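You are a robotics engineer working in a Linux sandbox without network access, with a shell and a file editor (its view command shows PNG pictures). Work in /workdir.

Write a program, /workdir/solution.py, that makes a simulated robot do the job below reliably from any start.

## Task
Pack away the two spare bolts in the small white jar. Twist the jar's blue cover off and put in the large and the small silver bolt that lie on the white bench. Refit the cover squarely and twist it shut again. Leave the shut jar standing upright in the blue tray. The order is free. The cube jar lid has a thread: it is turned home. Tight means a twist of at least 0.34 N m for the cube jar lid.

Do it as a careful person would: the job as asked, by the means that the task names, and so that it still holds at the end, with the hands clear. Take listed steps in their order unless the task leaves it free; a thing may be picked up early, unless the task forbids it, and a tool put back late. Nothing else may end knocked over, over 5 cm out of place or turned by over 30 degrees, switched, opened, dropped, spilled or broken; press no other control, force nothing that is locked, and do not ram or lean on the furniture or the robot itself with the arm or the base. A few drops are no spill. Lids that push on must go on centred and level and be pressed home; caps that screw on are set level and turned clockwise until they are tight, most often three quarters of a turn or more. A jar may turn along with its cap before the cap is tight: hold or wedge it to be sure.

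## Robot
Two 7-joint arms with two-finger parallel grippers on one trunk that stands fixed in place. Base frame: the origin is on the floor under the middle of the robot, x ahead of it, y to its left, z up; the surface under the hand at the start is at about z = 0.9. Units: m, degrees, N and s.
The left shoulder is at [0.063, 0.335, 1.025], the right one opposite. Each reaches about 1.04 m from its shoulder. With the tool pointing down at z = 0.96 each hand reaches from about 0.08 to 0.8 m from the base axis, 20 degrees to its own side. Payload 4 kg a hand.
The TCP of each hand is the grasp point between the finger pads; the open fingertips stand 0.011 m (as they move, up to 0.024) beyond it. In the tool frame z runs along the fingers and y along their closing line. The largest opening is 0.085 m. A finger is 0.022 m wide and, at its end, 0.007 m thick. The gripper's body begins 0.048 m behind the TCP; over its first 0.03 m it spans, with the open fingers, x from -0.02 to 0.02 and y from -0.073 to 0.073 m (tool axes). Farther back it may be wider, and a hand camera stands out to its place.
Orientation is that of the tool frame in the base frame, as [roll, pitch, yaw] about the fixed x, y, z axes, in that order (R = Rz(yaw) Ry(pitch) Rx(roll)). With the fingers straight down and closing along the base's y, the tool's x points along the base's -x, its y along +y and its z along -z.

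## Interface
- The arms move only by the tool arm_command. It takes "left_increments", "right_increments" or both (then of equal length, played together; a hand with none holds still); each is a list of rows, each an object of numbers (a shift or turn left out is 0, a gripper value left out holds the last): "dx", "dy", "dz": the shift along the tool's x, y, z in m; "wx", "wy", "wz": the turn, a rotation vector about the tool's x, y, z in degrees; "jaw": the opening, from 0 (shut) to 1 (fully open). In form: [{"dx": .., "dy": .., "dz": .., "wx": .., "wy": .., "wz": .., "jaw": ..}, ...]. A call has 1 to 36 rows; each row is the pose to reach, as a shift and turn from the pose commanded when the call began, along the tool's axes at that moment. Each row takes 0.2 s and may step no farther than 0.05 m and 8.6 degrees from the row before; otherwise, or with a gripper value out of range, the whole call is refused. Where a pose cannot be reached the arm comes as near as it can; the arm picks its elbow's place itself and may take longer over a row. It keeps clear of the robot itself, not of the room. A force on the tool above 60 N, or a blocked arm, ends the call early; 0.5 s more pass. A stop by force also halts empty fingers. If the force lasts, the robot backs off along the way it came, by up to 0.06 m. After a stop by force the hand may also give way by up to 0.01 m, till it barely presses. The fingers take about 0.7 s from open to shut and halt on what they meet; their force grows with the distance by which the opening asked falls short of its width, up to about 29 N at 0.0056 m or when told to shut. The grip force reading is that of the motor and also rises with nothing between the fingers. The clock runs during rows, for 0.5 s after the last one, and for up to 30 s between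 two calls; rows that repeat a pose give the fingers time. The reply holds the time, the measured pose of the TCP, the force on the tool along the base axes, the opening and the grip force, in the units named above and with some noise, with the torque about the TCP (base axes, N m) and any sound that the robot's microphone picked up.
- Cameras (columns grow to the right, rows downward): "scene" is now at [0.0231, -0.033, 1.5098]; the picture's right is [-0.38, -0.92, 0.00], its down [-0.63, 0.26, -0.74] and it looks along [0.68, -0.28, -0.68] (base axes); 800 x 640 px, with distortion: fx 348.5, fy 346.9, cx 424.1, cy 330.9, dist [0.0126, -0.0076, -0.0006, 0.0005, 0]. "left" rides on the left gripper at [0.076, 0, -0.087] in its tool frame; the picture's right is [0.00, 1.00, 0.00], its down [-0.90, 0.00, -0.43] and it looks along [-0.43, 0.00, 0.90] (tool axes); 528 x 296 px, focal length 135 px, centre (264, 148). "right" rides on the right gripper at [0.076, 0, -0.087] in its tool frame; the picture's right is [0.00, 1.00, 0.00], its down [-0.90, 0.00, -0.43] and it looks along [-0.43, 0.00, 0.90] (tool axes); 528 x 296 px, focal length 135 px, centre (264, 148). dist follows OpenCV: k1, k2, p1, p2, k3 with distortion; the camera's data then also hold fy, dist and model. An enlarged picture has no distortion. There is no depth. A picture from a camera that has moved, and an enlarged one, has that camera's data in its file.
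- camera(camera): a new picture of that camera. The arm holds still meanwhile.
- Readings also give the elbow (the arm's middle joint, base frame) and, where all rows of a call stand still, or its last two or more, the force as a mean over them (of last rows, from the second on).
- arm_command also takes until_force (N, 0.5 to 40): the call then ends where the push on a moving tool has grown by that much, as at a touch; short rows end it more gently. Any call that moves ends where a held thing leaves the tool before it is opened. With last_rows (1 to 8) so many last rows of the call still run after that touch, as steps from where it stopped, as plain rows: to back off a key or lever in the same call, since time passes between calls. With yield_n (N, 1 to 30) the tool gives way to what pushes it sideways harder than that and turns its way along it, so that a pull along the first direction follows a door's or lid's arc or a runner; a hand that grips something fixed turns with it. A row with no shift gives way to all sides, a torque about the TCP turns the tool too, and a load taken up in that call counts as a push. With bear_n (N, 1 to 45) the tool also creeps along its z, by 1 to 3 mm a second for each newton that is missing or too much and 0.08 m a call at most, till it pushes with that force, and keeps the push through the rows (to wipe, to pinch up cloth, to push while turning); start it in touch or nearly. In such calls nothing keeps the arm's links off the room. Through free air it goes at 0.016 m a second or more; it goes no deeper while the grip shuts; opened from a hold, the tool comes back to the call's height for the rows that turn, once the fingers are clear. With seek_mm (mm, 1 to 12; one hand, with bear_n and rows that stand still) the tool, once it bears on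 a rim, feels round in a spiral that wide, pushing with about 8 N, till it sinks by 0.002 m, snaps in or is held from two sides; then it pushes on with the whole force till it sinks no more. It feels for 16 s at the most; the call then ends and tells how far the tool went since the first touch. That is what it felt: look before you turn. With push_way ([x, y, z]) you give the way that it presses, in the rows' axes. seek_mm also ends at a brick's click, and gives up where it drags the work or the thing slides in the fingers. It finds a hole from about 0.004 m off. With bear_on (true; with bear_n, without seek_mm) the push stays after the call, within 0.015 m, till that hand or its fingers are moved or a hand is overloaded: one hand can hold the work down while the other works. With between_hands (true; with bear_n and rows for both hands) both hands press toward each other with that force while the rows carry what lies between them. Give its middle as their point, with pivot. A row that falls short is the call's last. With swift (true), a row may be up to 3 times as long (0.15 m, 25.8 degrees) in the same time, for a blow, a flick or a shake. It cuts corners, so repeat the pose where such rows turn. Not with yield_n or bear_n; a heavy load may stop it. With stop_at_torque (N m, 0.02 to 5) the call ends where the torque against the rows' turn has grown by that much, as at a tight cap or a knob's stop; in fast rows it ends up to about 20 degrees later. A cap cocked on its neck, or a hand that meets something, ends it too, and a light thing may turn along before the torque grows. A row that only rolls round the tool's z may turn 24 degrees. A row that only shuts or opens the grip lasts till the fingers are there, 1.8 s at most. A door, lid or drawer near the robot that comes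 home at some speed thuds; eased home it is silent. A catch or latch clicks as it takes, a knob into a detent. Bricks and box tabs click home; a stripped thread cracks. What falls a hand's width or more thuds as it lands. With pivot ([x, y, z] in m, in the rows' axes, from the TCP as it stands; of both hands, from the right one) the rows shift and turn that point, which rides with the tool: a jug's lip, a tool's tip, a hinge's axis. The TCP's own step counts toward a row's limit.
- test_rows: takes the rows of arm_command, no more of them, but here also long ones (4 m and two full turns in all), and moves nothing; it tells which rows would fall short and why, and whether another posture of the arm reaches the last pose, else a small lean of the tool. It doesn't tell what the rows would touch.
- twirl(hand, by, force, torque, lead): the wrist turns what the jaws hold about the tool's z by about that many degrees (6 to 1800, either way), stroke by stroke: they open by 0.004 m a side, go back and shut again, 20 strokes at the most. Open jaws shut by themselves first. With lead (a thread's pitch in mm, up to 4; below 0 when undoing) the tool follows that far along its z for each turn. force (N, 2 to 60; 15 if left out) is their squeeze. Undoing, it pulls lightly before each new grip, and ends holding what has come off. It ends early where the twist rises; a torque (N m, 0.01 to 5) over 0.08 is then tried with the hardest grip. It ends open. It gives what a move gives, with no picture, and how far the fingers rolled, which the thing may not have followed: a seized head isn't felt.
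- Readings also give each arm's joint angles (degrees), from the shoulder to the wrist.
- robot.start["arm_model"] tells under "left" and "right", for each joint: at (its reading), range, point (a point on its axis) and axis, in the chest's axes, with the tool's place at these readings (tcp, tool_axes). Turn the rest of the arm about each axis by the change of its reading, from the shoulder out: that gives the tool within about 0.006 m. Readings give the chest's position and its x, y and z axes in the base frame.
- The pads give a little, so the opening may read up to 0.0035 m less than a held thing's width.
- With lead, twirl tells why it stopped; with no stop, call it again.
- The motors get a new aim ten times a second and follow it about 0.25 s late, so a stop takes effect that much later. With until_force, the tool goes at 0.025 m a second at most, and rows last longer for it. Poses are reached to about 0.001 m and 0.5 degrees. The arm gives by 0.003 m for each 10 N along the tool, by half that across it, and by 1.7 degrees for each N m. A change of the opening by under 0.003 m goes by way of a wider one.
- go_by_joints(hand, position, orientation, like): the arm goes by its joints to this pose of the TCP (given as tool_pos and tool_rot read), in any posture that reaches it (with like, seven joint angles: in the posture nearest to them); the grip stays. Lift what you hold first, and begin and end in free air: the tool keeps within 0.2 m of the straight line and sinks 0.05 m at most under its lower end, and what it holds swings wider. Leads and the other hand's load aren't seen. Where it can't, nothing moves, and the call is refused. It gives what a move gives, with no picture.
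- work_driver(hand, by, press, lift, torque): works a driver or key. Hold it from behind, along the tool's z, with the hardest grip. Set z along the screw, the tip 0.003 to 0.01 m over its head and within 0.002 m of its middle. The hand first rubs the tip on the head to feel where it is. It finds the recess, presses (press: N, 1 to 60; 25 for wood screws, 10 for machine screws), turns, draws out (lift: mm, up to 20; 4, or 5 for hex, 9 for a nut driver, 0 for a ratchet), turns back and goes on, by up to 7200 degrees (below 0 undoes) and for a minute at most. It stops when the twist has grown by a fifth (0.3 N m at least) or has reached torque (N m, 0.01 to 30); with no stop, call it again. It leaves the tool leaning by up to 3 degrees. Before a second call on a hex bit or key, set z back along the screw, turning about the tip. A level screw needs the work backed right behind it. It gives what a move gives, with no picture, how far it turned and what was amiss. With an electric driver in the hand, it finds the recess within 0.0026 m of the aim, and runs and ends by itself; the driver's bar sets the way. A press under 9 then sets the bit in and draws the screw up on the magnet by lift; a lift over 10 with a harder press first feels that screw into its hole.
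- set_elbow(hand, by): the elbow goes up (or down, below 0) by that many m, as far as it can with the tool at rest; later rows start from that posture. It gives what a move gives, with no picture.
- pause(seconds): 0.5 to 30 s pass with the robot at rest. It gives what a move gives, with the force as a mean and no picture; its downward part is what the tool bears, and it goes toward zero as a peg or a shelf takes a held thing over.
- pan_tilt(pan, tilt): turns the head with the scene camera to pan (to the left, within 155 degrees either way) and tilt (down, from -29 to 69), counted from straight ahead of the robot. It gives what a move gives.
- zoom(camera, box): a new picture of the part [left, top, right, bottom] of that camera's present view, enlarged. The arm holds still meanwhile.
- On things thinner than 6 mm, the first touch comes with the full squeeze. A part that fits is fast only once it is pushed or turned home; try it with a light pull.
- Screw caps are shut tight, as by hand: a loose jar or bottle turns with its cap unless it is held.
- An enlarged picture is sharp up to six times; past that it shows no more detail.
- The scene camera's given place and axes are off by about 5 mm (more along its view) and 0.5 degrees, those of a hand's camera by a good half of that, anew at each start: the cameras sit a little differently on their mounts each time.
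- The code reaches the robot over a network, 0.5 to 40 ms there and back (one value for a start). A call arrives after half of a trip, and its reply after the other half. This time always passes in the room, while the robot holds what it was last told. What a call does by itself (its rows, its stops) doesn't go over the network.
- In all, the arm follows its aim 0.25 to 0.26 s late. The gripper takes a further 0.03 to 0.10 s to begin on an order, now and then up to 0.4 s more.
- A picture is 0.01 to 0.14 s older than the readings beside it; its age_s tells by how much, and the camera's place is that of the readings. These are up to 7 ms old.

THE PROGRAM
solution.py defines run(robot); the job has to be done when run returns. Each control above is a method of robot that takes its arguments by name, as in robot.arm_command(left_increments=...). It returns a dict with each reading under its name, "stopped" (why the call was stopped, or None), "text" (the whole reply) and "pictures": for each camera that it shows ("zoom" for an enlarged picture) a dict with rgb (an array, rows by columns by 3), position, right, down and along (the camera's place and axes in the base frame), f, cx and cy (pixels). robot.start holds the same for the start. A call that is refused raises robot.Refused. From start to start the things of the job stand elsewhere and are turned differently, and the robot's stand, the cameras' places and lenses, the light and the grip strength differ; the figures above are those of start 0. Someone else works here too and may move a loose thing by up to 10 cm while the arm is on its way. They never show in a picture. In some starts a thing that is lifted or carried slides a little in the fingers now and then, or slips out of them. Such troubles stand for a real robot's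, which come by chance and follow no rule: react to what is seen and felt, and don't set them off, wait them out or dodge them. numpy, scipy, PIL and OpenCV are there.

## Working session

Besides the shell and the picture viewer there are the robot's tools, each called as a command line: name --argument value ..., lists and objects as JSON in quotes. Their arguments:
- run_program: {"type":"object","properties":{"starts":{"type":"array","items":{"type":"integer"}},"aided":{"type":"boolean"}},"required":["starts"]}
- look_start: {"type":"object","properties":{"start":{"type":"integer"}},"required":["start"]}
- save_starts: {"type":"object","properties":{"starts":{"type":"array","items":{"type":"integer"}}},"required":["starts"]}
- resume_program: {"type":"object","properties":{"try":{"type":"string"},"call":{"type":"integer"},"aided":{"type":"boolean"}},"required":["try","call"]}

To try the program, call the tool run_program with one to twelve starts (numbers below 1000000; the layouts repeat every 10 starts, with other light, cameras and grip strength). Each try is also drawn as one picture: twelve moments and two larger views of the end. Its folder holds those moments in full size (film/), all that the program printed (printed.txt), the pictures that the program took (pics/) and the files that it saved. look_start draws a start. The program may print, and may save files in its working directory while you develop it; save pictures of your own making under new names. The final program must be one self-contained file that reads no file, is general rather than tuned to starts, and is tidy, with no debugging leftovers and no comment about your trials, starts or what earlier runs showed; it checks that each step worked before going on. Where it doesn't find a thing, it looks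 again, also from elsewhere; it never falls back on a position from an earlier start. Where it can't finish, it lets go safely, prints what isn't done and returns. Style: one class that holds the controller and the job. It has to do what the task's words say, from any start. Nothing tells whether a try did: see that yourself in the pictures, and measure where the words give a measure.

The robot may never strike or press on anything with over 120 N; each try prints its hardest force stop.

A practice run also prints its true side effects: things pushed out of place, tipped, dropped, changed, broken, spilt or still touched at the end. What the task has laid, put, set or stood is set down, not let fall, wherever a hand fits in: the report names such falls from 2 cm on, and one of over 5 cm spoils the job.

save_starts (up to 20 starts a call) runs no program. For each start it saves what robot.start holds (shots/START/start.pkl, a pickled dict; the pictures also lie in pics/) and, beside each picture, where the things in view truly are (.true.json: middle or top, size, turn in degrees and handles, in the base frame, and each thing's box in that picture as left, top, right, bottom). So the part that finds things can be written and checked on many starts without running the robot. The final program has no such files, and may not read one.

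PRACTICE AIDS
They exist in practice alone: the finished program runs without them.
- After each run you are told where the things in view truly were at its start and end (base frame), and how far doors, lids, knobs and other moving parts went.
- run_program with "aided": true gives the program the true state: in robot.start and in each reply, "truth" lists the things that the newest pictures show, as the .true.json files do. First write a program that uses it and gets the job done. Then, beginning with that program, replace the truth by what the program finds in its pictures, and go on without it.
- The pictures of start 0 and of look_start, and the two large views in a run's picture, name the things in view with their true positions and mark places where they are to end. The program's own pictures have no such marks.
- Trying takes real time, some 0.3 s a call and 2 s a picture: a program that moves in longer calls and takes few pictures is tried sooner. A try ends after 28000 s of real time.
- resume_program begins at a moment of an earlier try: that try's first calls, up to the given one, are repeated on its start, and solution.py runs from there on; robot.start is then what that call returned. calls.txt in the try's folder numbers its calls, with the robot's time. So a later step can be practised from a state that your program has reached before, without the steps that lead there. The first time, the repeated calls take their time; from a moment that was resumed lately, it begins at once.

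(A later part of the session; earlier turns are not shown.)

View /workdir/pics/m0.png

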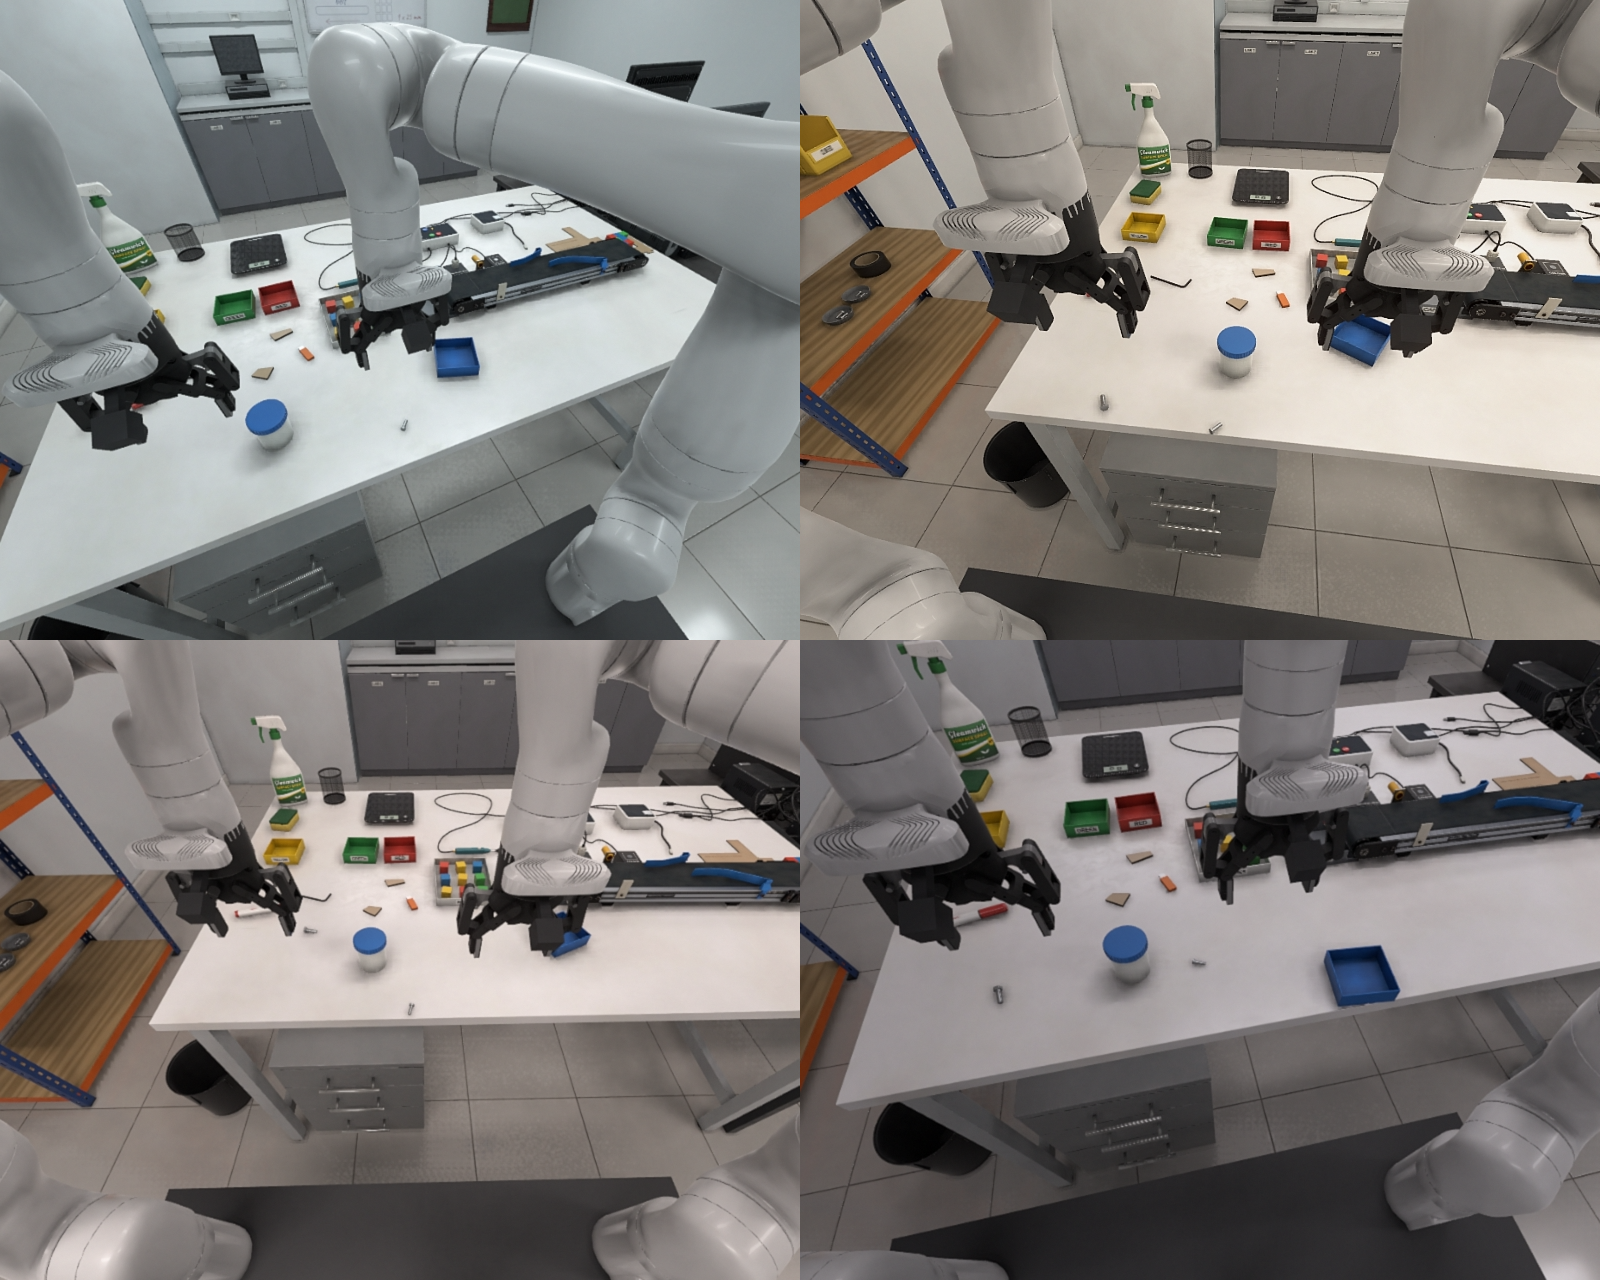

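View /workdir/pics/m4.png

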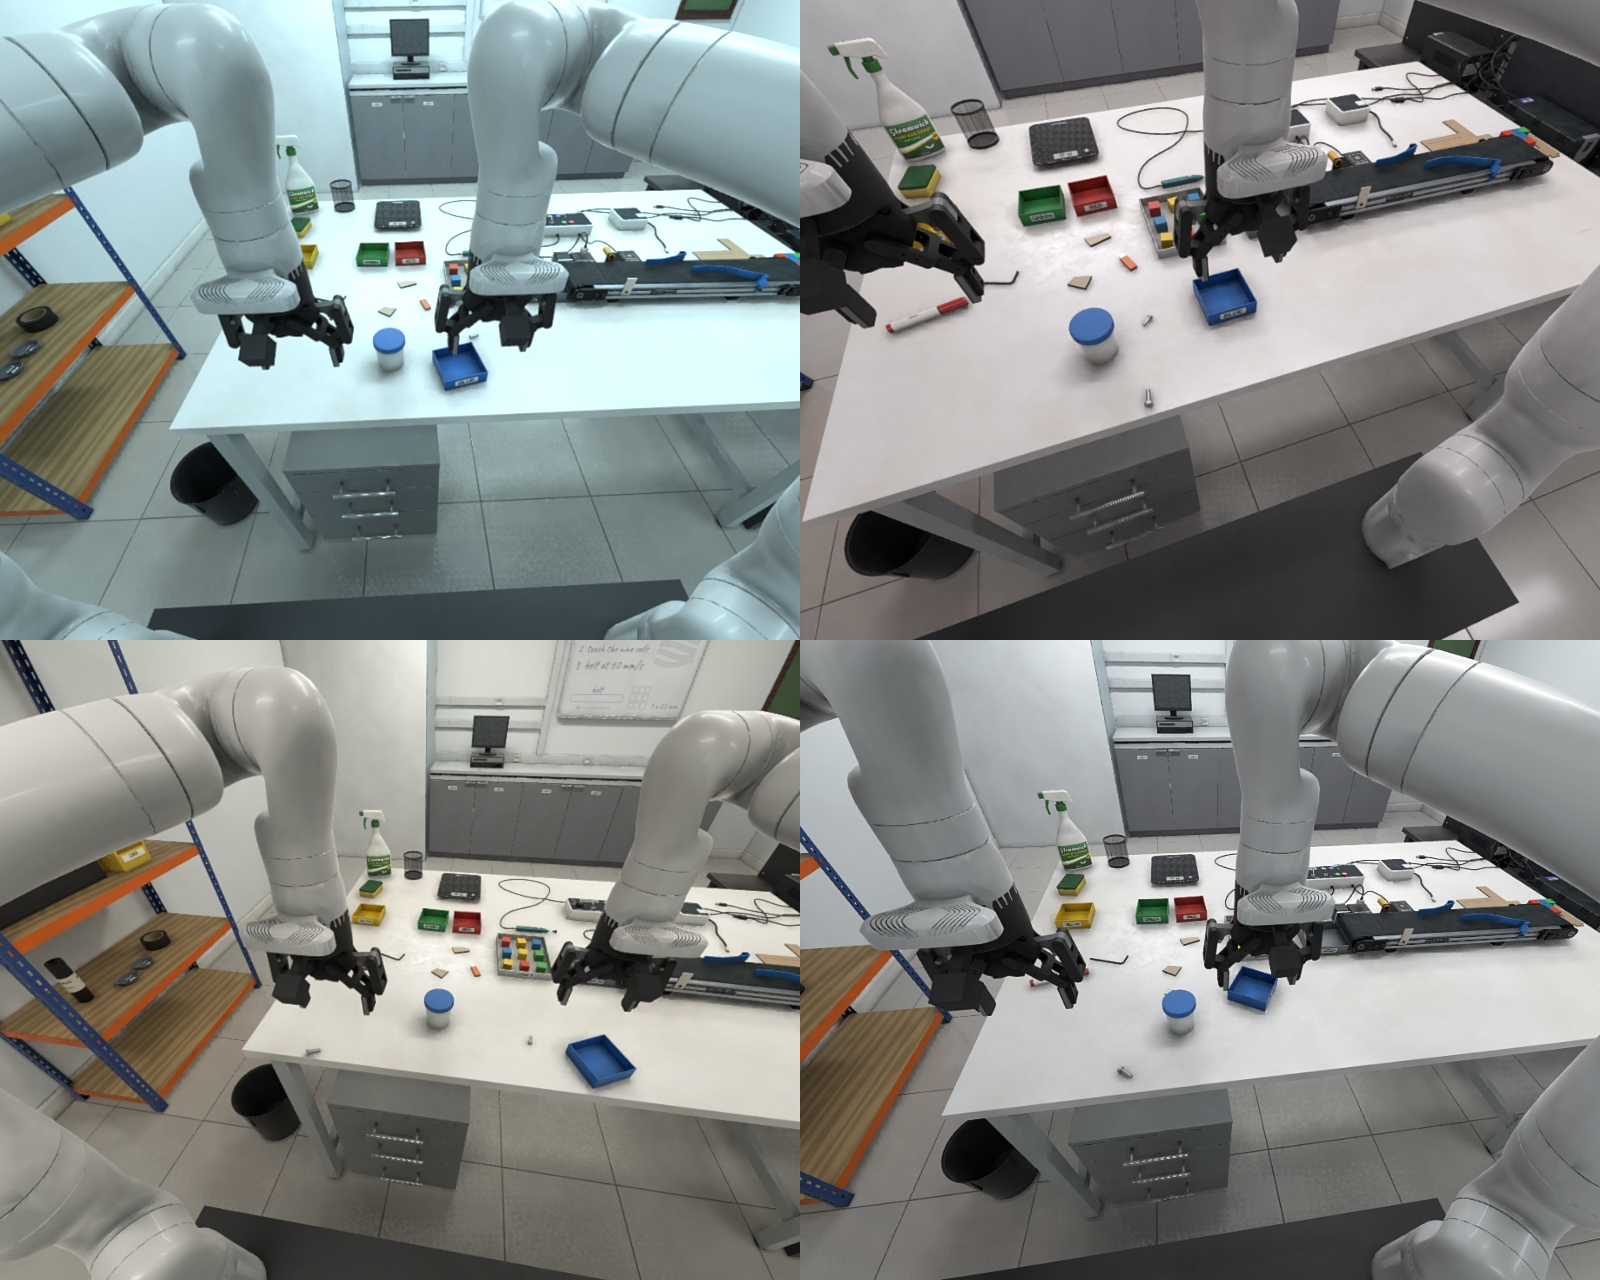

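View /workdir/pics/m8.png

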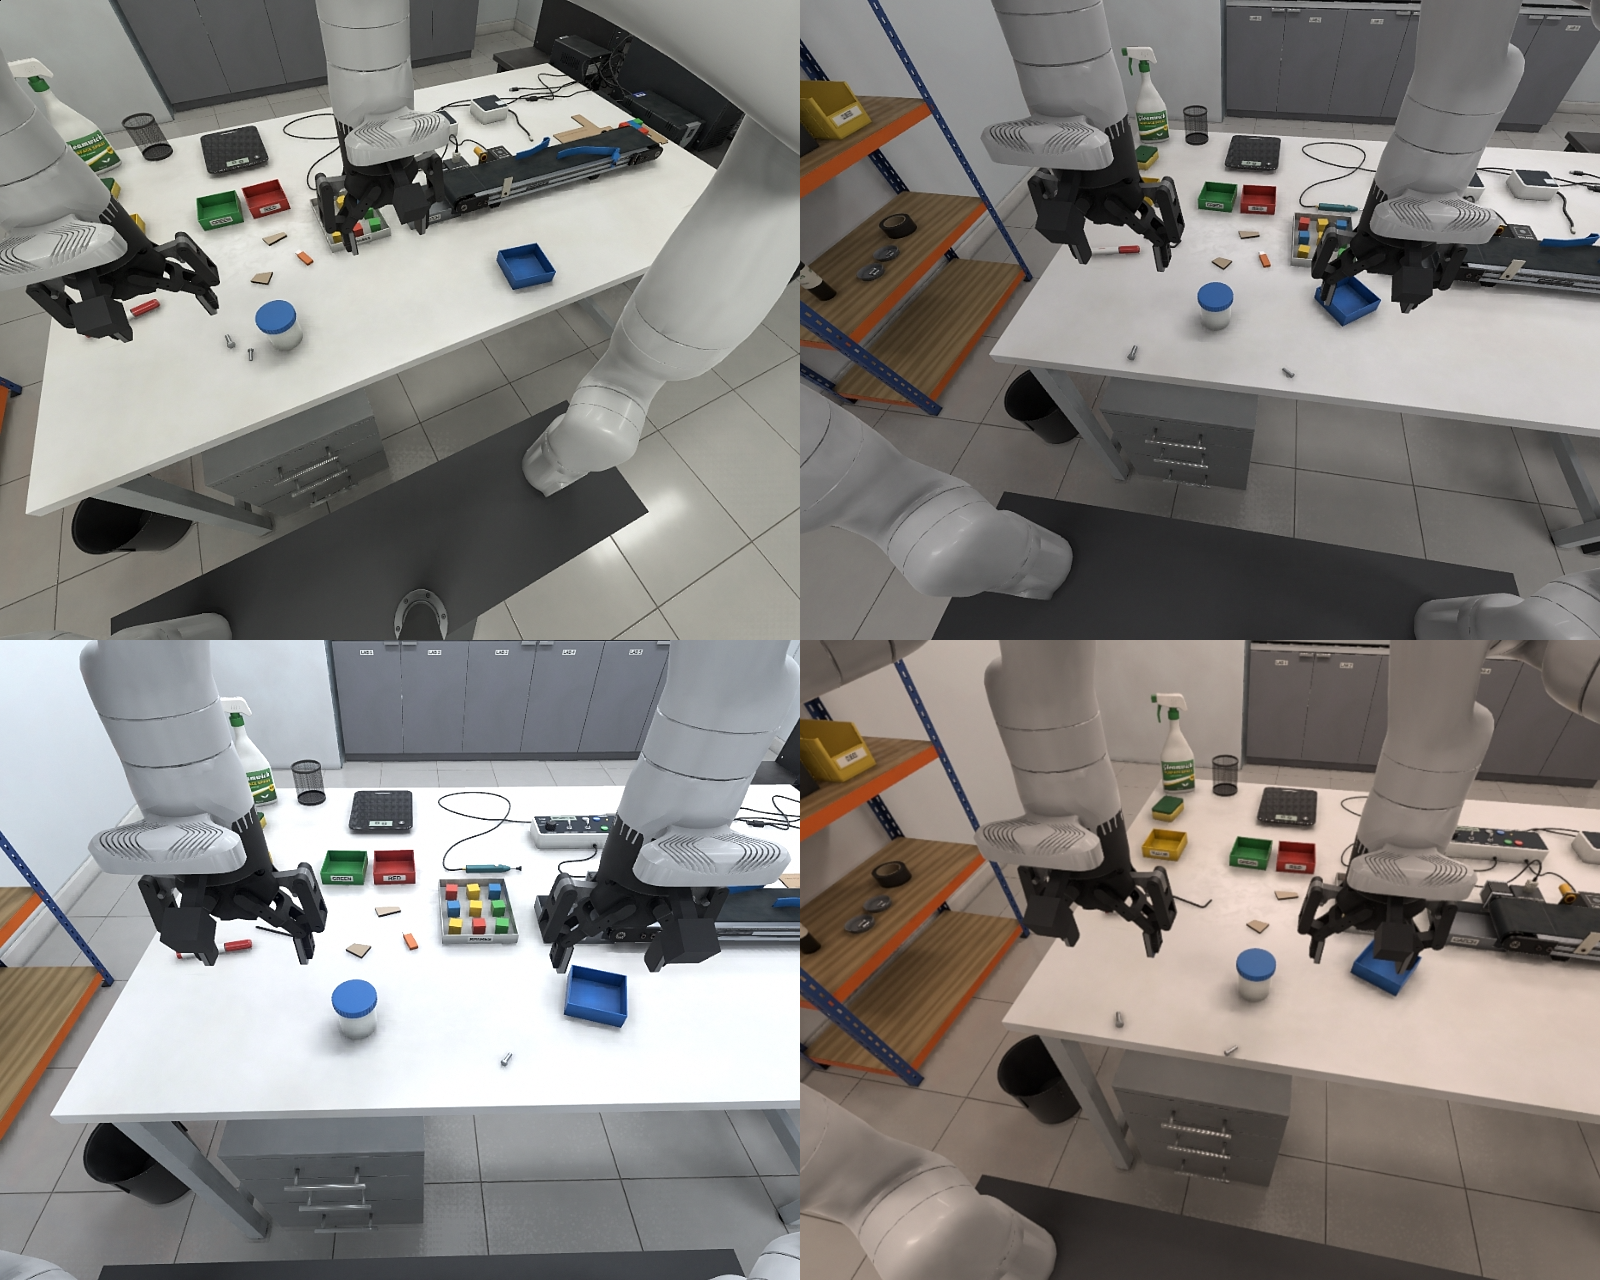

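```bash
mkdir -p /workdir/dev; cd /workdir/dev; cat > kin.py <<'E'
import numpy as np, pickle, cv2
from scipy.spatial.transform import Rotation as Rot
def load(i): return pickle.load(open(f'/workdir/shots/{i}/start.pkl','rb'))
class Arm:
    def __init__(s,start,hand):
        m=start['arm_model'][hand]; s.at=np.array(m['at']); s.rng=np.array(m['range']); s.pt=np.array(m['point'])+start['chest position']
        s.ax=np.array(m['axis']); s.ax/=np.linalg.norm(s.ax,axis=1)[:,None]; s.tcp=np.array(m['tcp'])+start['chest position']; s.R0=np.array(m['tool_axes']).T
    def fk(s,q):
        R=np.eye(3); t=np.zeros(3); P=[];A=[]
        for i in range(7):
            P.append(R@s.pt[i]+t); A.append(R@s.ax[i])
            Ri=cv2.Rodrigues(s.ax[i]*np.radians(q[i]-s.at[i]))[0]
            t=R@(s.pt[i]-Ri@s.pt[i])+t; R=R@Ri
        return R@s.tcp+t,R@s.R0,np.array(P),np.array(A)
    def ik(s,p,R,q0,it=100):
        q=np.array(q0,float)
        for _ in range(it):
            pp,RR,P,A=s.fk(q)
            e=np.r_[p-pp,0.3*cv2.Rodrigues(R@RR.T)[0].ravel()]
            if np.linalg.norm(e)<2e-4: return q,True
            J=np.vstack([np.cross(A,pp-P).T,0.3*A.T])
            dq=np.degrees(J.T@np.linalg.solve(J@J.T+1e-4*np.eye(6),e))
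            dq*=min(1,15/np.abs(dq).max())
            q=np.clip(q+dq,s.rng[:,0]+2,s.rng[:,1]-2)
        return q,False
def frame(cam_az,pitch=90):
    """tool looks down by pitch; with pitch 90 the camera stands at azimuth cam_az"""
    a=np.radians(cam_az);t=np.radians(pitch)
    h=np.array([np.cos(a),np.sin(a),0]);u=np.array([0,0,1.])
    z=h*np.cos(t)-u*np.sin(t); x=h*np.sin(t)+u*np.cos(t)
    return np.c_[x,np.cross(z,x),z]
def ray(pic,u,v):
    fy=pic.get('fy',pic['f'])
    K=np.array([[pic['f'],0,pic['cx']],[0,fy,pic['cy']],[0,0,1]])
    n=cv2.undistortPoints(np.array([[[u,v]]],float),K,np.array(pic.get('dist',np.zeros(5)),float))[0,0]
    return n[0]*pic['right']+n[1]*pic['down']+pic['along']
def hit(pic,u,v,z):
    d=ray(pic,u,v); return pic['position']+d*(z-pic['position'][2])/d[2]
E
python3 -c "
from kin import *
np.set_printoptions(precision=3,suppress=True,linewidth=150)
s=load(1);p=s['pictures']['scene']
print('shelf leg',hit(p,104,475,0),'bench corner',hit(p,188,410,.9),'far corner',hit(p,335,166,.9),'spray',hit(p,354,178,.9),'yellow',hit(p,343,243,.9),'conv',hit(p,680,322,.9), 'shelf far leg',hit(p,205,322,0.1))
L=Arm(s,'left');R=Arm(s,'right')
for jar in [(0.47,0.1),(0.57,0.05),(0.52,0.0),(0.42,0.2),(0.62,-0.1)]:
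  for az in (-90,-75,-60,-45):
    q,ok=L.ik(np.r_[jar,0.935],frame(az,15),[0,30,0,120,60,60,0])
    print(jar,az,ok,q.round(),L.fk(q)[2][[3,5]].ravel())
for hand,A,sg in (('L',L,1),('R',R,-1)):
  for r in (0.65,0.68,0.7,0.72,0.74):
    print(hand,r,[A.ik(np.array([0.06+r,sg*0.33,z]),frame(0),[0,40,0,60,0,80,0])[1] for z in (0.92,1.0,1.05,1.1)])
"

```

```text
shelf leg [0.555 1.314 0.   ] bench corner [0.366 0.467 0.9  ] far corner [1.362 0.48  0.9  ] spray [1.28  0.393 0.9  ] yellow [0.905 0.331 0.9  ] conv [ 0.698 -0.458  0.9  ] shelf far leg [1.307 1.255 0.1  ]
(0.47, 0.1) -90 True [-40.  60. -47. 112. -52.  46. 142.] [0.331 0.569 1.24  0.47  0.399 1.015]
(0.47, 0.1) -75 True [-42.  57. -46. 127. -85.  38. 171.] [0.314 0.57  1.26  0.392 0.389 1.015]
(0.47, 0.1) -60 False [  22.   50.   39.  143. -112.  104.  173.] [0.365 0.216 1.292 0.32  0.359 1.015]
(0.47, 0.1) -45 False [  30.   51.   35.  143. -136.  107.  173.] [0.349 0.173 1.287 0.318 0.31  1.006]
(0.57, 0.05) -90 True [-33.  71. -58.  92. -34.  42. 119.] [0.387 0.552 1.17  0.57  0.349 1.015]
(0.57, 0.05) -75 True [-41.  77. -71. 108. -36.  12. 123.] [0.364 0.604 1.124 0.493 0.339 1.015]
(0.57, 0.05) -60 True [-41.  84. -79. 122. -10. -20.  96.] [0.367 0.613 1.074 0.42  0.309 1.015]
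(0.57, 0.05) -45 True [-24.  62. -55. 132.  15. -53.  46.] [0.392 0.49  1.229 0.359 0.262 1.015]
(0.52, 0.0) -90 True [-31.  70. -61. 102. -42.  31. 128.] [0.393 0.539 1.174 0.52  0.299 1.015]
(0.52, 0.0) -75 True [-37.  85. -80. 117. -41.  -6. 130.] [0.385 0.593 1.07  0.442 0.289 1.015]
(0.52, 0.0) -60 True [-33.  84. -79. 130.  -6. -35.  89.] [0.405 0.565 1.077 0.371 0.259 1.015]
(0.52, 0.0) -45 True [ -4.  53. -41. 138.  10. -70.  33.] [0.394 0.36  1.279 0.309 0.212 1.015]
(0.42, 0.2) -90 True [-48.  53. -34. 116. -48.  62. 150.] [0.276 0.584 1.282 0.42  0.499 1.015]
(0.42, 0.2) -75 True [-48.  48. -25. 130. -69.  59. 168.] [0.263 0.564 1.31  0.342 0.489 1.015]
(0.42, 0.2) -60 False [-33.  44.  -2. 143. -91.  74. 173.] [0.304 0.494 1.326 0.276 0.462 1.014]
(0.42, 0.2) -45 False [  4.  57.  51. 143. -95. 115. 173.] [0.415 0.31  1.251 0.283 0.464 1.01 ]
(0.62, -0.1) -90 True [-15.  79. -67.  77. -20.  33. 103.] [0.454 0.448 1.113 0.62  0.199 1.015]
(0.62, -0.1) -75 True [-20.  82. -75.  93.  -5.   3.  89.] [0.448 0.479 1.09  0.543 0.189 1.015]
(0.62, -0.1) -60 True [-14.  71. -62. 106.  17. -27.  50.] [0.442 0.431 1.171 0.471 0.159 1.015]
(0.62, -0.1) -45 True [ 26.  48.  -8. 114.  14. -55.   1.] [0.34  0.198 1.31  0.409 0.112 1.015]
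L 0.65 [True, True, True, False]
L 0.68 [True, False, False, False]
L 0.7 [True, False, False, False]
L 0.72 [False, False, False, False]
L 0.74 [False, False, False, False]
R 0.65 [True, True, True, False]
R 0.68 [True, False, False, False]
R 0.7 [True, False, False, False]
R 0.72 [False, False, False, False]
R 0.74 [False, False, False, False]
```

```bash
cd /workdir/dev; cat > lib0.py <<'E'
import numpy as np, cv2, pickle
from scipy.spatial.transform import Rotation as Rot
np.set_printoptions(precision=4,suppress=True,linewidth=170)
def frame(cam_az,pitch=90):
    a=np.radians(cam_az);t=np.radians(pitch)
    h=np.array([np.cos(a),np.sin(a),0]);u=np.array([0,0,1.])
    z=h*np.cos(t)-u*np.sin(t); x=h*np.sin(t)+u*np.cos(t)
    return np.c_[x,np.cross(z,x),z]
class X:
    def __init__(s,robot):
        s.r=robot; s.st=dict(robot.start); s.log=[]
    def call(s,name,quiet=False,**kw):
        out=getattr(s.r,name)(**kw)
        s.st.update(out); s.log.append((name,kw,out))
        if not quiet:
            extra=[l for l in out['text'].split('\n') if not l.startswith(('left_','right_','chest','head','time_s'))]
            print(f"[{len(s.log)}] {name} t={out.get('time_s')} stopped={out.get('stopped')} pics={list(out.get('pictures',{}))}",extra)
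        return out
    def show(s,h):
        print('   ',h,*[f"{k}={s.st[h+'_'+k]}" for k in ('tool_pos','tool_rot','contact_force','torque','grip_width','gripper_force','joint angles')])
    def pose(s,h):
        return np.array(s.st[h+'_tool_pos']),Rot.from_euler('xyz',s.st[h+'_tool_rot'],degrees=True).as_matrix()
    def move(s,h,p=None,R=None,step=0.035,jaw=None,hold=0,turn=8.0,**kw):
        p0,R0=s.pose(h); p=p0 if p is None else np.array(p,float); R=R0 if R is None else R
        d=R0.T@(p-p0); w=Rot.from_matrix(R0.T@R).as_rotvec(degrees=True)
        n=int(max(1,np.ceil(np.linalg.norm(d)/step),np.ceil(np.linalg.norm(w)/turn)))
        rows=[dict(zip(('dx','dy','dz','wx','wy','wz'),map(float,np.r_[d,w]*k/n))) for k in list(range(1,n+1))+[n]*hold]
        if jaw is not None:
            for r in rows: r['jaw']=jaw
        o=s.call('arm_command',**{h+'_increments':rows},**kw); s.show(h); return o
    def jaw(s,h,v,n=1,**kw):
        o=s.call('arm_command',**{h+'_increments':[{'jaw':v}]*n},**kw); s.show(h); return o
    def goto(s,h,p,R,like=None):
        kw={} if like is None else {'like':[float(v) for v in like]}
        o=s.call('go_by_joints',hand=h,position=[float(v) for v in p],orientation=[float(v) for v in Rot.from_matrix(R).as_euler('xyz',degrees=True)],**kw); s.show(h); return o
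    def cam(s,c): return s.call('camera',camera=c)['pictures'][c]
    def zoom(s,c,box): return s.call('zoom',camera=c,box=[int(v) for v in box])['pictures']['zoom']
    def truth(s,name):
        for t in s.st.get('truth',[]) if isinstance(s.st.get('truth'),list) else s.st['truth']['things']:
            if t['name']==name and 'centre' in t: return t
    def save(s): pickle.dump(s.log,open('log.pkl','wb'))
def proj(pic,P):
    d=np.array(P)-pic['position']; z=d@pic['along']
    return np.array([pic['cx']+pic['f']*(d@pic['right'])/z,pic['cy']+pic.get('fy',pic['f'])*(d@pic['down'])/z])
E
cat > e1.py <<'E'
def run(robot):
    x=X(robot)
    try:
        print(type(x.st['truth']))
        J=np.array([0.47,0.05,0.978])
        x.call('pan_tilt',pan=0,tilt=52)
        x.goto('left',[0.36,0.55,1.17],frame(-60),[-30,10,0,80,0,90,90])
        x.goto('right',[0.36,-0.62,1.17],frame(60),[-30,10,0,80,0,90,90])
        p=x.cam('scene')
        z=x.zoom('scene',[200,220,450,420]); print({k:(v.shape if k=='rgb' else v) for k,v in z.items()})
        x.zoom('scene',[400,220,650,420])
        c=proj(p,J); x.zoom('scene',[c[0]-50,c[1]-30,c[0]+50,c[1]+50])
        x.goto('right',J+[0,0,0.08],frame(-85),[40,30,0,70,0,80,-120])
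        x.move('right',J+[0,0,0.08],frame(-85))
        p=x.cam('right')
        c=proj(p,J); z=x.zoom('right',[c[0]-50,c[1]-50,c[0]+50,c[1]+50]); print({k:(v.shape if k=='rgb' else v) for k,v in z.items()})
        x.goto('left',[0.47,0.17,1.03],frame(-90,15),[-40,60,-47,112,-52,46,142])
        x.move('left',[0.47,0.17,0.965],frame(-90,15))
        x.cam('left'); x.cam('scene')
        x.move('left',[0.47,0.052,0.935],frame(-90,15),step=0.015,until_force=5)
        x.cam('left')
        x.jaw('left',0)
        x.move('right',J+[0,0,0.004],frame(-85),step=0.015,until_force=5)
        x.jaw('right',0); x.show('left')
        x.cam('left'); x.cam('right'); p=x.cam('scene')
        c=proj(p,J); x.zoom('scene',[c[0]-120,c[1]-120,c[0]+120,c[1]+70])
    finally: x.save()
E
cat lib0.py e1.py > ../solution.py
```

```text
(no output)
```

run_program --starts '[3]' --aided true

```text
start 3: the program ran to its end; ended at 38 s after 24 calls; force stops 0; side effects: cube jar is still touched; cube jar/cap is still touched; picture: runs/002_start3/film.png
truly, at the start (base frame, m): cube jar middle [0.47, 0.05, 0.938], turned -90.0 degrees; large bolt middle [0.46, 0.27, 0.907], turned -168.0 degrees; small bolt middle [0.46, -0.064, 0.905], turned -111.0 degrees; blue tray top [0.369, -0.321, 0.902], turned -5.0 degrees; cube jar lid middle [0.47, 0.05, 0.971], turned -90.0 degrees; blue tray middle [0.369, -0.321, 0.916], turned -5.0 degrees; fibreboard offcut middle [0.653, 0.063, 0.903], turned -125.0 degrees; usb stick middle [0.676, -0.035, 0.904], turned -70.0 degrees; yellow cube middle [0.7, -0.128, 0.915], turned -102.0 degrees; red cube middle [0.7, -0.175, 0.915], turned -89.0 degrees; green cube middle [0.7, -0.222, 0.915], turned -100.0 degrees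; marker pen middle [0.65, 0.34, 0.909], turned -78.0 degrees
truly, at the end (base frame, m): cube jar middle [0.469, 0.05, 0.938], turned -90.0 degrees; large bolt middle [0.46, 0.27, 0.907], turned -168.0 degrees; small bolt middle [0.46, -0.064, 0.905], turned -111.0 degrees; blue tray top [0.369, -0.321, 0.902], turned -5.0 degrees; cube jar lid middle [0.469, 0.05, 0.972], turned -90.0 degrees; fibreboard offcut middle [0.653, 0.063, 0.903], turned -125.0 degrees; usb stick middle [0.676, -0.035, 0.904], turned -70.0 degrees; yellow cube middle [0.7, -0.128, 0.915], turned -102.0 degrees; hex key middle [0.72, 0.23, 0.902], turned -110.0 degrees; fibreboard offcut middle [0.773, 0.011, 0.903], turned -70.0 degrees; red cube middle [0.7, -0.175, 0.915], turned -89.0 degrees; marker pen middle [0.65, 0.34, 0.909], turned -78.0 degrees; blue cube middle [0.758, -0.128, 0.915], turned -87.0 degrees; green cube middle [0.7, -0.222, 0.915], turned -100.0 degrees; yellow cube middle [0.758, -0.175, 0.915], turned -98.0 degrees; spares tray middle [0.76, -0.175, 0.912], turned -90.0 degrees
0.3, -1.3] torque=[0.01, 0.01, -0.01] grip_width=0.0852 gripper_force=0.0 joint angles=[-49.4, 46.9, -48.2, 106.6, -46.6, 62.9, 129.0]
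[13] arm_command t=25.6 stopped=None pics=[] ["left joints allow a turn about the tool's z of: [140.0, -330.0]"]
    left tool_pos=[0.47, 0.1703, 0.9654] tool_rot=[179.7, -75.4, -89.9] contact_force=[-0.1, 0.1, -0.2] torque=[-0.05, 0.06, -0.02] grip_width=0.0852 gripper_force=0.0 joint angles=[-47.9, 55.5, -45.7, 108.2, -44.8, 57.6, 136.0]
[14] camera t=None stopped=None pics=['left'] ['taken']
[15] camera t=None stopped=None pics=['scene'] ['taken']
[16] arm_command t=31.1 stopped=None pics=[] ["left joints allow a turn about the tool's z of: [140.0, -330.0]"]
    left tool_pos=[0.469, 0.053, 0.9355] tool_rot=[179.8, -74.8, -89.6] contact_force=[-0.1, -0.4, 0.1] torque=[0.05, -0.02, 0.0] grip_width=0.0852 gripper_force=0.1 joint angles=[-35.8, 61.3, -51.0, 113.1, -57.1, 38.7, 144.5]
[17] camera t=None stopped=None pics=['left'] ['taken']
[18] arm_command t=32.8 stopped=None pics=[] ["left joints allow a turn about the tool's z of: [140.0, -330.0]"]
    left tool_pos=[0.4691, 0.0531, 0.9354] tool_rot=[179.7, -74.7, -89.5] contact_force=[-0.5, 0.6, -0.3] torque=[0.01, 0.05, -0.01] grip_width=0.0595 gripper_force=34.9 joint angles=[-35.8, 61.3, -50.9, 113.1, -57.0, 38.7, 144.5]
[19] arm_command t=36.4 stopped=None pics=[] ["right joints allow a turn about the tool's z of: [60.0, -330.0]"]
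    right tool_pos=[0.4697, 0.0505, 0.9809] tool_rot=[179.9, 0.0, -85.0] contact_force=[-1.0, -0.2, 0.3] torque=[0.0, 0.0, 0.0] grip_width=0.085 gripper_force=0.1 joint angles=[49.6, 37.1, 13.3, 66.3, -8.2, 77.6, -122.1]
[20] arm_command t=38.0 stopped=None pics=[] ["right joints allow a turn about the tool's z of: [60.0, -330.0]"]
    right tool_pos=[0.4693, 0.0505, 0.9815] tool_rot=[179.8, -0.1, -85.0] contact_force=[-0.8, -0.8, -0.4] torque=[0.03, 0.01, -0.04] grip_width=0.0685 gripper_force=34.5 joint angles=[49.6, 37.1, 13.3, 66.2, -8.2, 77.7, -122.1]
    left tool_pos=[0.4693, 0.0532, 0.9353] tool_rot=[179.6, -74.7, -89.4] contact_force=[1.7, 0.2, 0.1] torque=[-0.03, -0.01, 0.02] grip_width=0.0595 gripper_force=34.5 joint angles=[-35.8, 61.3, -50.9, 113.1, -57.0, 38.7, 144.4]
[21] camera t=None stopped=None pics=['left'] ['taken']
[22] camera t=None stopped=None pics=['right'] ['taken']
[23] camera t=None stopped=None pics=['scene'] ['taken']
[24] zoom t=None stopped=None pics=['zoom'] ['3.34 times; it has an f, cx and cy of its own']
```

```bash
cd /workdir; ls -R runs/002_start3; head -c 5000 runs/002_start3/printed.txt; cat runs/002_start3/calls.txt | cut -c1-150 | head -8
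```

```text
runs/002_start3:
calls.txt
film
film.png
log.pkl
pics
printed.txt
solution.py

runs/002_start3/film:
00_0s.png
01_8s.png
02_8s.png
03_8s.png
04_21s.png
05_26s.png
06_26s.png
07_31s.png
08_36s.png
09_38s.png
10_38s.png
11_38s.png

runs/002_start3/pics:
000_left.json
000_left.png
000_right.json
000_right.png
000_scene.json
000_scene.png
005_scene.json
005_scene.png
006_zoom.json
006_zoom.png
007_zoom.json
007_zoom.png
008_zoom.json
008_zoom.png
012_right.json
012_right.png
013_zoom.json
013_zoom.png
016_left.json
016_left.png
017_scene.json
017_scene.png
020_left.json
020_left.png
025_left.json
025_left.png
026_right.json
026_right.png
027_scene.json
027_scene.png
028_zoom.json
028_zoom.png
<class 'list'>
[1] pan_tilt t=1.2 stopped=None pics=[] []
[2] go_by_joints t=4.4 stopped=None pics=[] []
    left tool_pos=[0.3597, 0.5508, 1.1698] tool_rot=[-179.8, -0.3, -60.0] contact_force=[-0.3, 0.3, -0.3] torque=[0.01, 0.01, -0.01] grip_width=0.0852 gripper_force=0.1 joint angles=[-30.6, 7.9, 7.6, 75.2, -1.3, 96.8, 97.9]
[3] go_by_joints t=8.4 stopped=None pics=[] []
    right tool_pos=[0.3602, -0.62, 1.1698] tool_rot=[179.8, 0.0, 60.0] contact_force=[0.1, -0.2, -0.8] torque=[-0.01, -0.02, 0.0] grip_width=0.085 gripper_force=0.0 joint angles=[-40.6, 14.4, 5.1, 67.0, -1.3, 98.5, 105.4]
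[4] camera t=None stopped=None pics=['scene'] ['taken']
[5] zoom t=None stopped=None pics=['zoom'] ['3.19 times; it has an f, cx and cy of its own']
{'position': array([0.0212, 0.    , 1.4964]), 'right': array([-0.0003, -1.    ,  0.    ]), 'down': array([-0.7887,  0.0003, -0.6147]), 'along': array([ 0.6147, -0.0002, -0.7887]), 'f': 1346.6, 'cx': 715.2, 'cy': 354.6, 'age_s': 0.053, 'rgb': (640, 800, 3)}
[6] zoom t=None stopped=None pics=['zoom'] ['3.19 times; it has an f, cx and cy of its own']
[7] zoom t=None stopped=None pics=['zoom'] ['7.96 times; it has an f, cx and cy of its own']
[8] go_by_joints t=20.8 stopped=None pics=[] []
    right tool_pos=[0.4695, 0.0504, 1.0579] tool_rot=[180.0, -0.2, -84.8] contact_force=[0.6, -0.1, 0.2] torque=[0.01, -0.01, 0.01] grip_width=0.085 gripper_force=0.0 joint angles=[49.1, 35.7, 13.6, 54.6, -7.7, 90.6, -122.8]
[9] arm_command t=21.5 stopped=None pics=[] ["right joints allow a turn about the tool's z of: [60.0, -330.0]"]
    right tool_pos=[0.4705, 0.0502, 1.0578] tool_rot=[-179.9, 0.3, -85.3] contact_force=[-1.1, 0.7, -0.7] torque=[0.03, 0.02, 0.0] grip_width=0.085 gripper_force=0.1 joint angles=[48.8, 35.5, 13.6, 55.0, -8.1, 90.1, -123.0]
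[10] camera t=None stopped=None pics=['right'] ['taken']
[11] zoom t=None stopped=None pics=['zoom'] ['2.96 times; it has an f, cx and cy of its own']
{'position': array([ 0.4769, -0.027 ,  1.1446]), 'right': array([-0.9966, -0.0825, -0.0011]), 'down': array([-0.0748,  0.8976,  0.4343]), 'along': array([-0.0349,  0.4328, -0.9008]), 'f': 398.7, 'cx': 264.0, 'cy': 153.9, 'age_s': 0.045, 'rgb': (296, 528, 3)}
[12] go_by_joints t=24.7 stopped=None pics=[] []
    left tool_pos=[0.4699, 0.1698, 1.0298] tool_rot=[179.7, -74.7, -89.8] contact_force=[0.9, 0.3, -1.3] torque=[0.01, 0.01, -0.01] grip_width=0.0852 gripper_force=0.0 joint angles=[-49.4, 46.9, -48.2, 106.6, -46.6, 62.9, 129.0]
[13] arm_command t=25.6 stopped=None pics=[] ["left joints allow a turn about the tool's z of: [140.0, -330.0]"]
    left tool_pos=[0.47, 0.1703, 0.9654] tool_rot=[179.7, -75.4, -89.9] contact_force=[-0.1, 0.1, -0.2] torque=[-0.05, 0.06, -0.02] grip_width=0.0852 gripper_force=0.0 joint angles=[-47.9, 55.5, -45.7, 108.2, -44.8, 57.6, 136.0]
[14] camera t=None stopped=None pics=['left'] ['taken']
[15] camera t=None stopped=None pics=['scene'] ['taken']
[16] arm_command t=31.1 stopped=None pics=[] ["left joints allow a turn about the tool's z of: [140.0, -330.0]"]
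    left tool_pos=[0.469, 0.053, 0.9355] tool_rot=[179.8, -74.8, -89.6] contact_force=[-0.1, -0.4, 0.1] torque=[0.05, -0.02, 0.0] grip_width=0.0852 gripper_force=0.1 joint angles=[-35.8, 61.3, -51.0, 113.1, -57.1, 38.7, 144.5]
[17] camera t=None stopped=None pics=['left'] ['taken']
[18] arm_command t=32.8 stopped=None pics=[] ["left joints allow a turn about the tool's z of: [140.0, -330.0]"]
    left tool_pos=[0.4691, 0.0531, 0.9354] tool_rot=[179.7, -74.7, -89.5] contact_force=[-0.5, 0.6, -0.3] torque=[0.01, 0.05, -0.01] grip_width=0.0595 gripper_force=34.9 joint angles=[-35.8, 61.3, -50.9, 113.1, -57.0, 38.7, 144.5]
[19] arm_command t=36.4 stopped=None pics=[] ["right joints allow a turn about the tool's z of: [60.0, -330.0]"]
    right tool_pos=[0.4697, 0.0505, 0.9809] tool_rot=[179.9, 0.0, -85.0] contact_force=[-1.0, -0.2, 0.3] torque=[0.0, 0.0, 0.0] grip_width=0.085 gripper_force=0.1 joint angles=[49.6, 37.1, 13.3, 66.3, -8.2, 77.6, -122.1]
[20] arm_command t=38.0 stopped=None pics=[] ["right joints allow a turn about the tool's z of: [60.0, -330.0]"]
    right tool_pos=[0.4693, 0.0505, 0.9815] tool_rot=[179.8, -0.1, -85.0] contact_force=[-0.8, -0.8, -0.4] torque=[0.03, 0.01, -0.04] grip_width=0.0685 gripper_force=34.5 joint angles=[49.6, 37.1, 13.3, 66.2, -8.2, 77.7, -122.1]
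    left tool_pos=[0.4693, 0.0532, 0.9353] tool_rot=[179.6, -74.7, -89.4] contact_force=[1.7, 0.2, 0.1] torque=[-0.03, -0.01, 0.02] grip_width=0.0595 gripper_force=34.5 joint angles=[-35.8, 61.3, -50.9, 113.1, -57.0, 38.7, 144.4]
[21] camera t=None stopped=None pics=['left'] ['taken']
[22] camera t=None stopped=None pics=['right'] ['taken']
[23] camera t=None stopped=None pics=['scene'] ['taken']
[24] zoom t=None stopped=None pics=['zoom'] ['3.34 times; it has an f, cx and cy of its own']
1 1.2 s pan_tilt
2 4.4 s go_by_joints
3 8.4 s go_by_joints
4 8.4 s camera
5 8.5 s zoom
6 8.5 s zoom
7 8.6 s zoom
8 20.8 s go_by_joints
```

View /workdir/runs/002_start3/film.png

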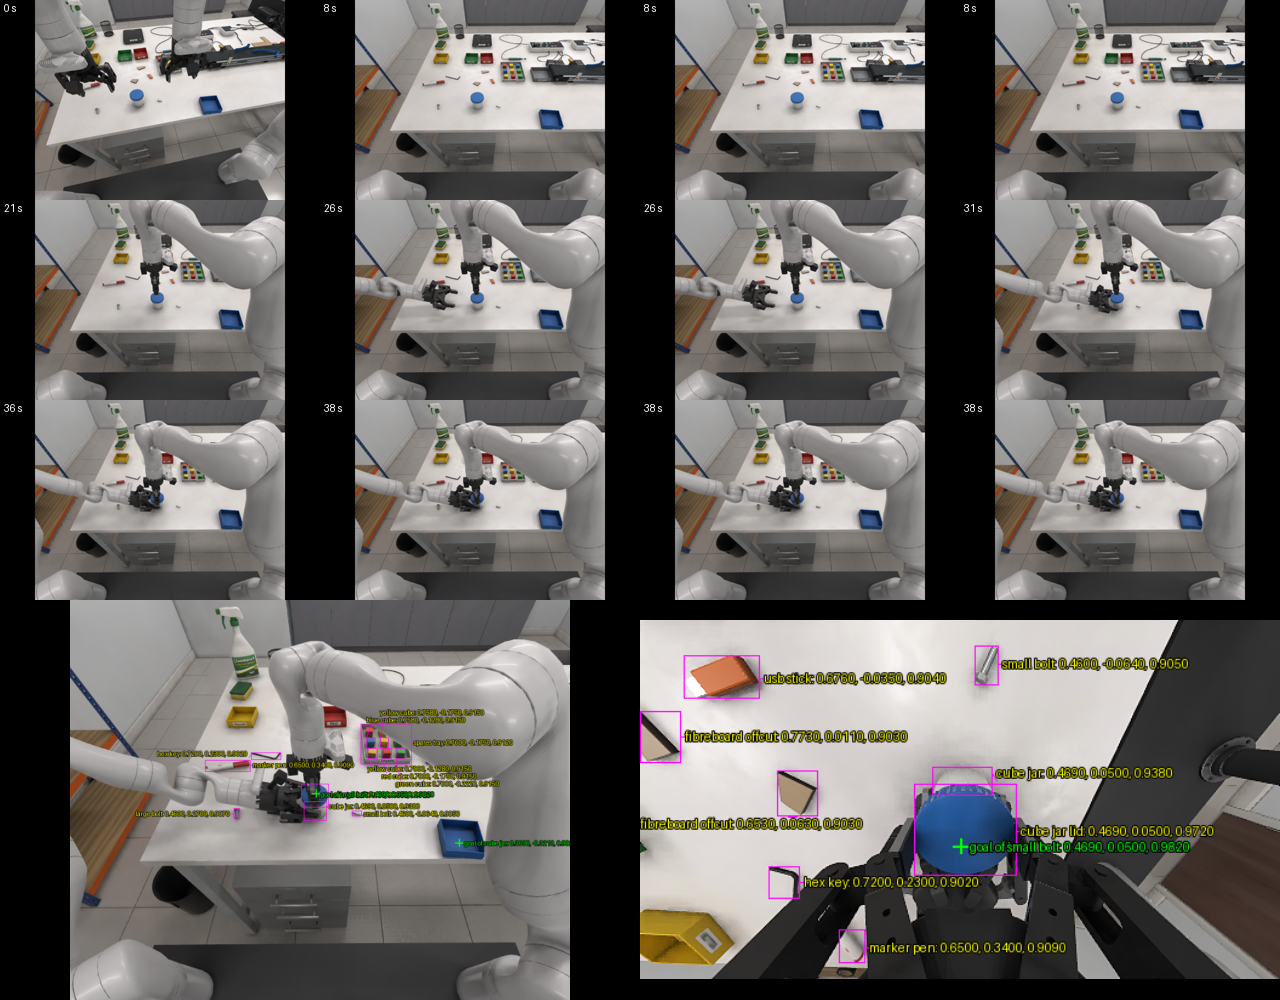

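```bash
cd /workdir/dev; cat > mont.py <<'E'
import sys
from PIL import Image, ImageDraw
def mont(files,out,cols=3,w=None):
    ims=[Image.open(f).convert('RGB') for f in files]
    if w: ims=[i.resize((w,int(i.height*w/i.width)),Image.LANCZOS) for i in ims]
    W=max(i.width for i in ims); rows=[ims[k:k+cols] for k in range(0,len(ims),cols)]
    H=[max(i.height for i in r) for r in rows]
    M=Image.new('RGB',(W*min(cols,len(ims)),sum(H))); y=0; d=ImageDraw.Draw(M); n=0
    for r,h in zip(rows,H):
        for k,i in enumerate(r):
            M.paste(i,(k*W,y)); d.text((k*W+3,y+3),'/'.join(files[n].split('/')[-3::2]),fill=(255,0,0)); n+=1
        y+=h
    M.save(out)
if __name__=='__main__':
    mont(sys.argv[4:],sys.argv[1],int(sys.argv[2]),int(sys.argv[3]) or None)
E
P=../runs/002_start3/pics; python3 mont.py ../pics/a.png 2 0 $P/005_scene.png $P/006_zoom.png $P/008_zoom.png $P/028_zoom.png;  python3 mont.py ../pics/b.png 3 0 $P/012_right.png $P/013_zoom.png $P/016_left.png $P/020_left.png $P/025_left.png $P/026_right.png
```

```text
(no output)
```

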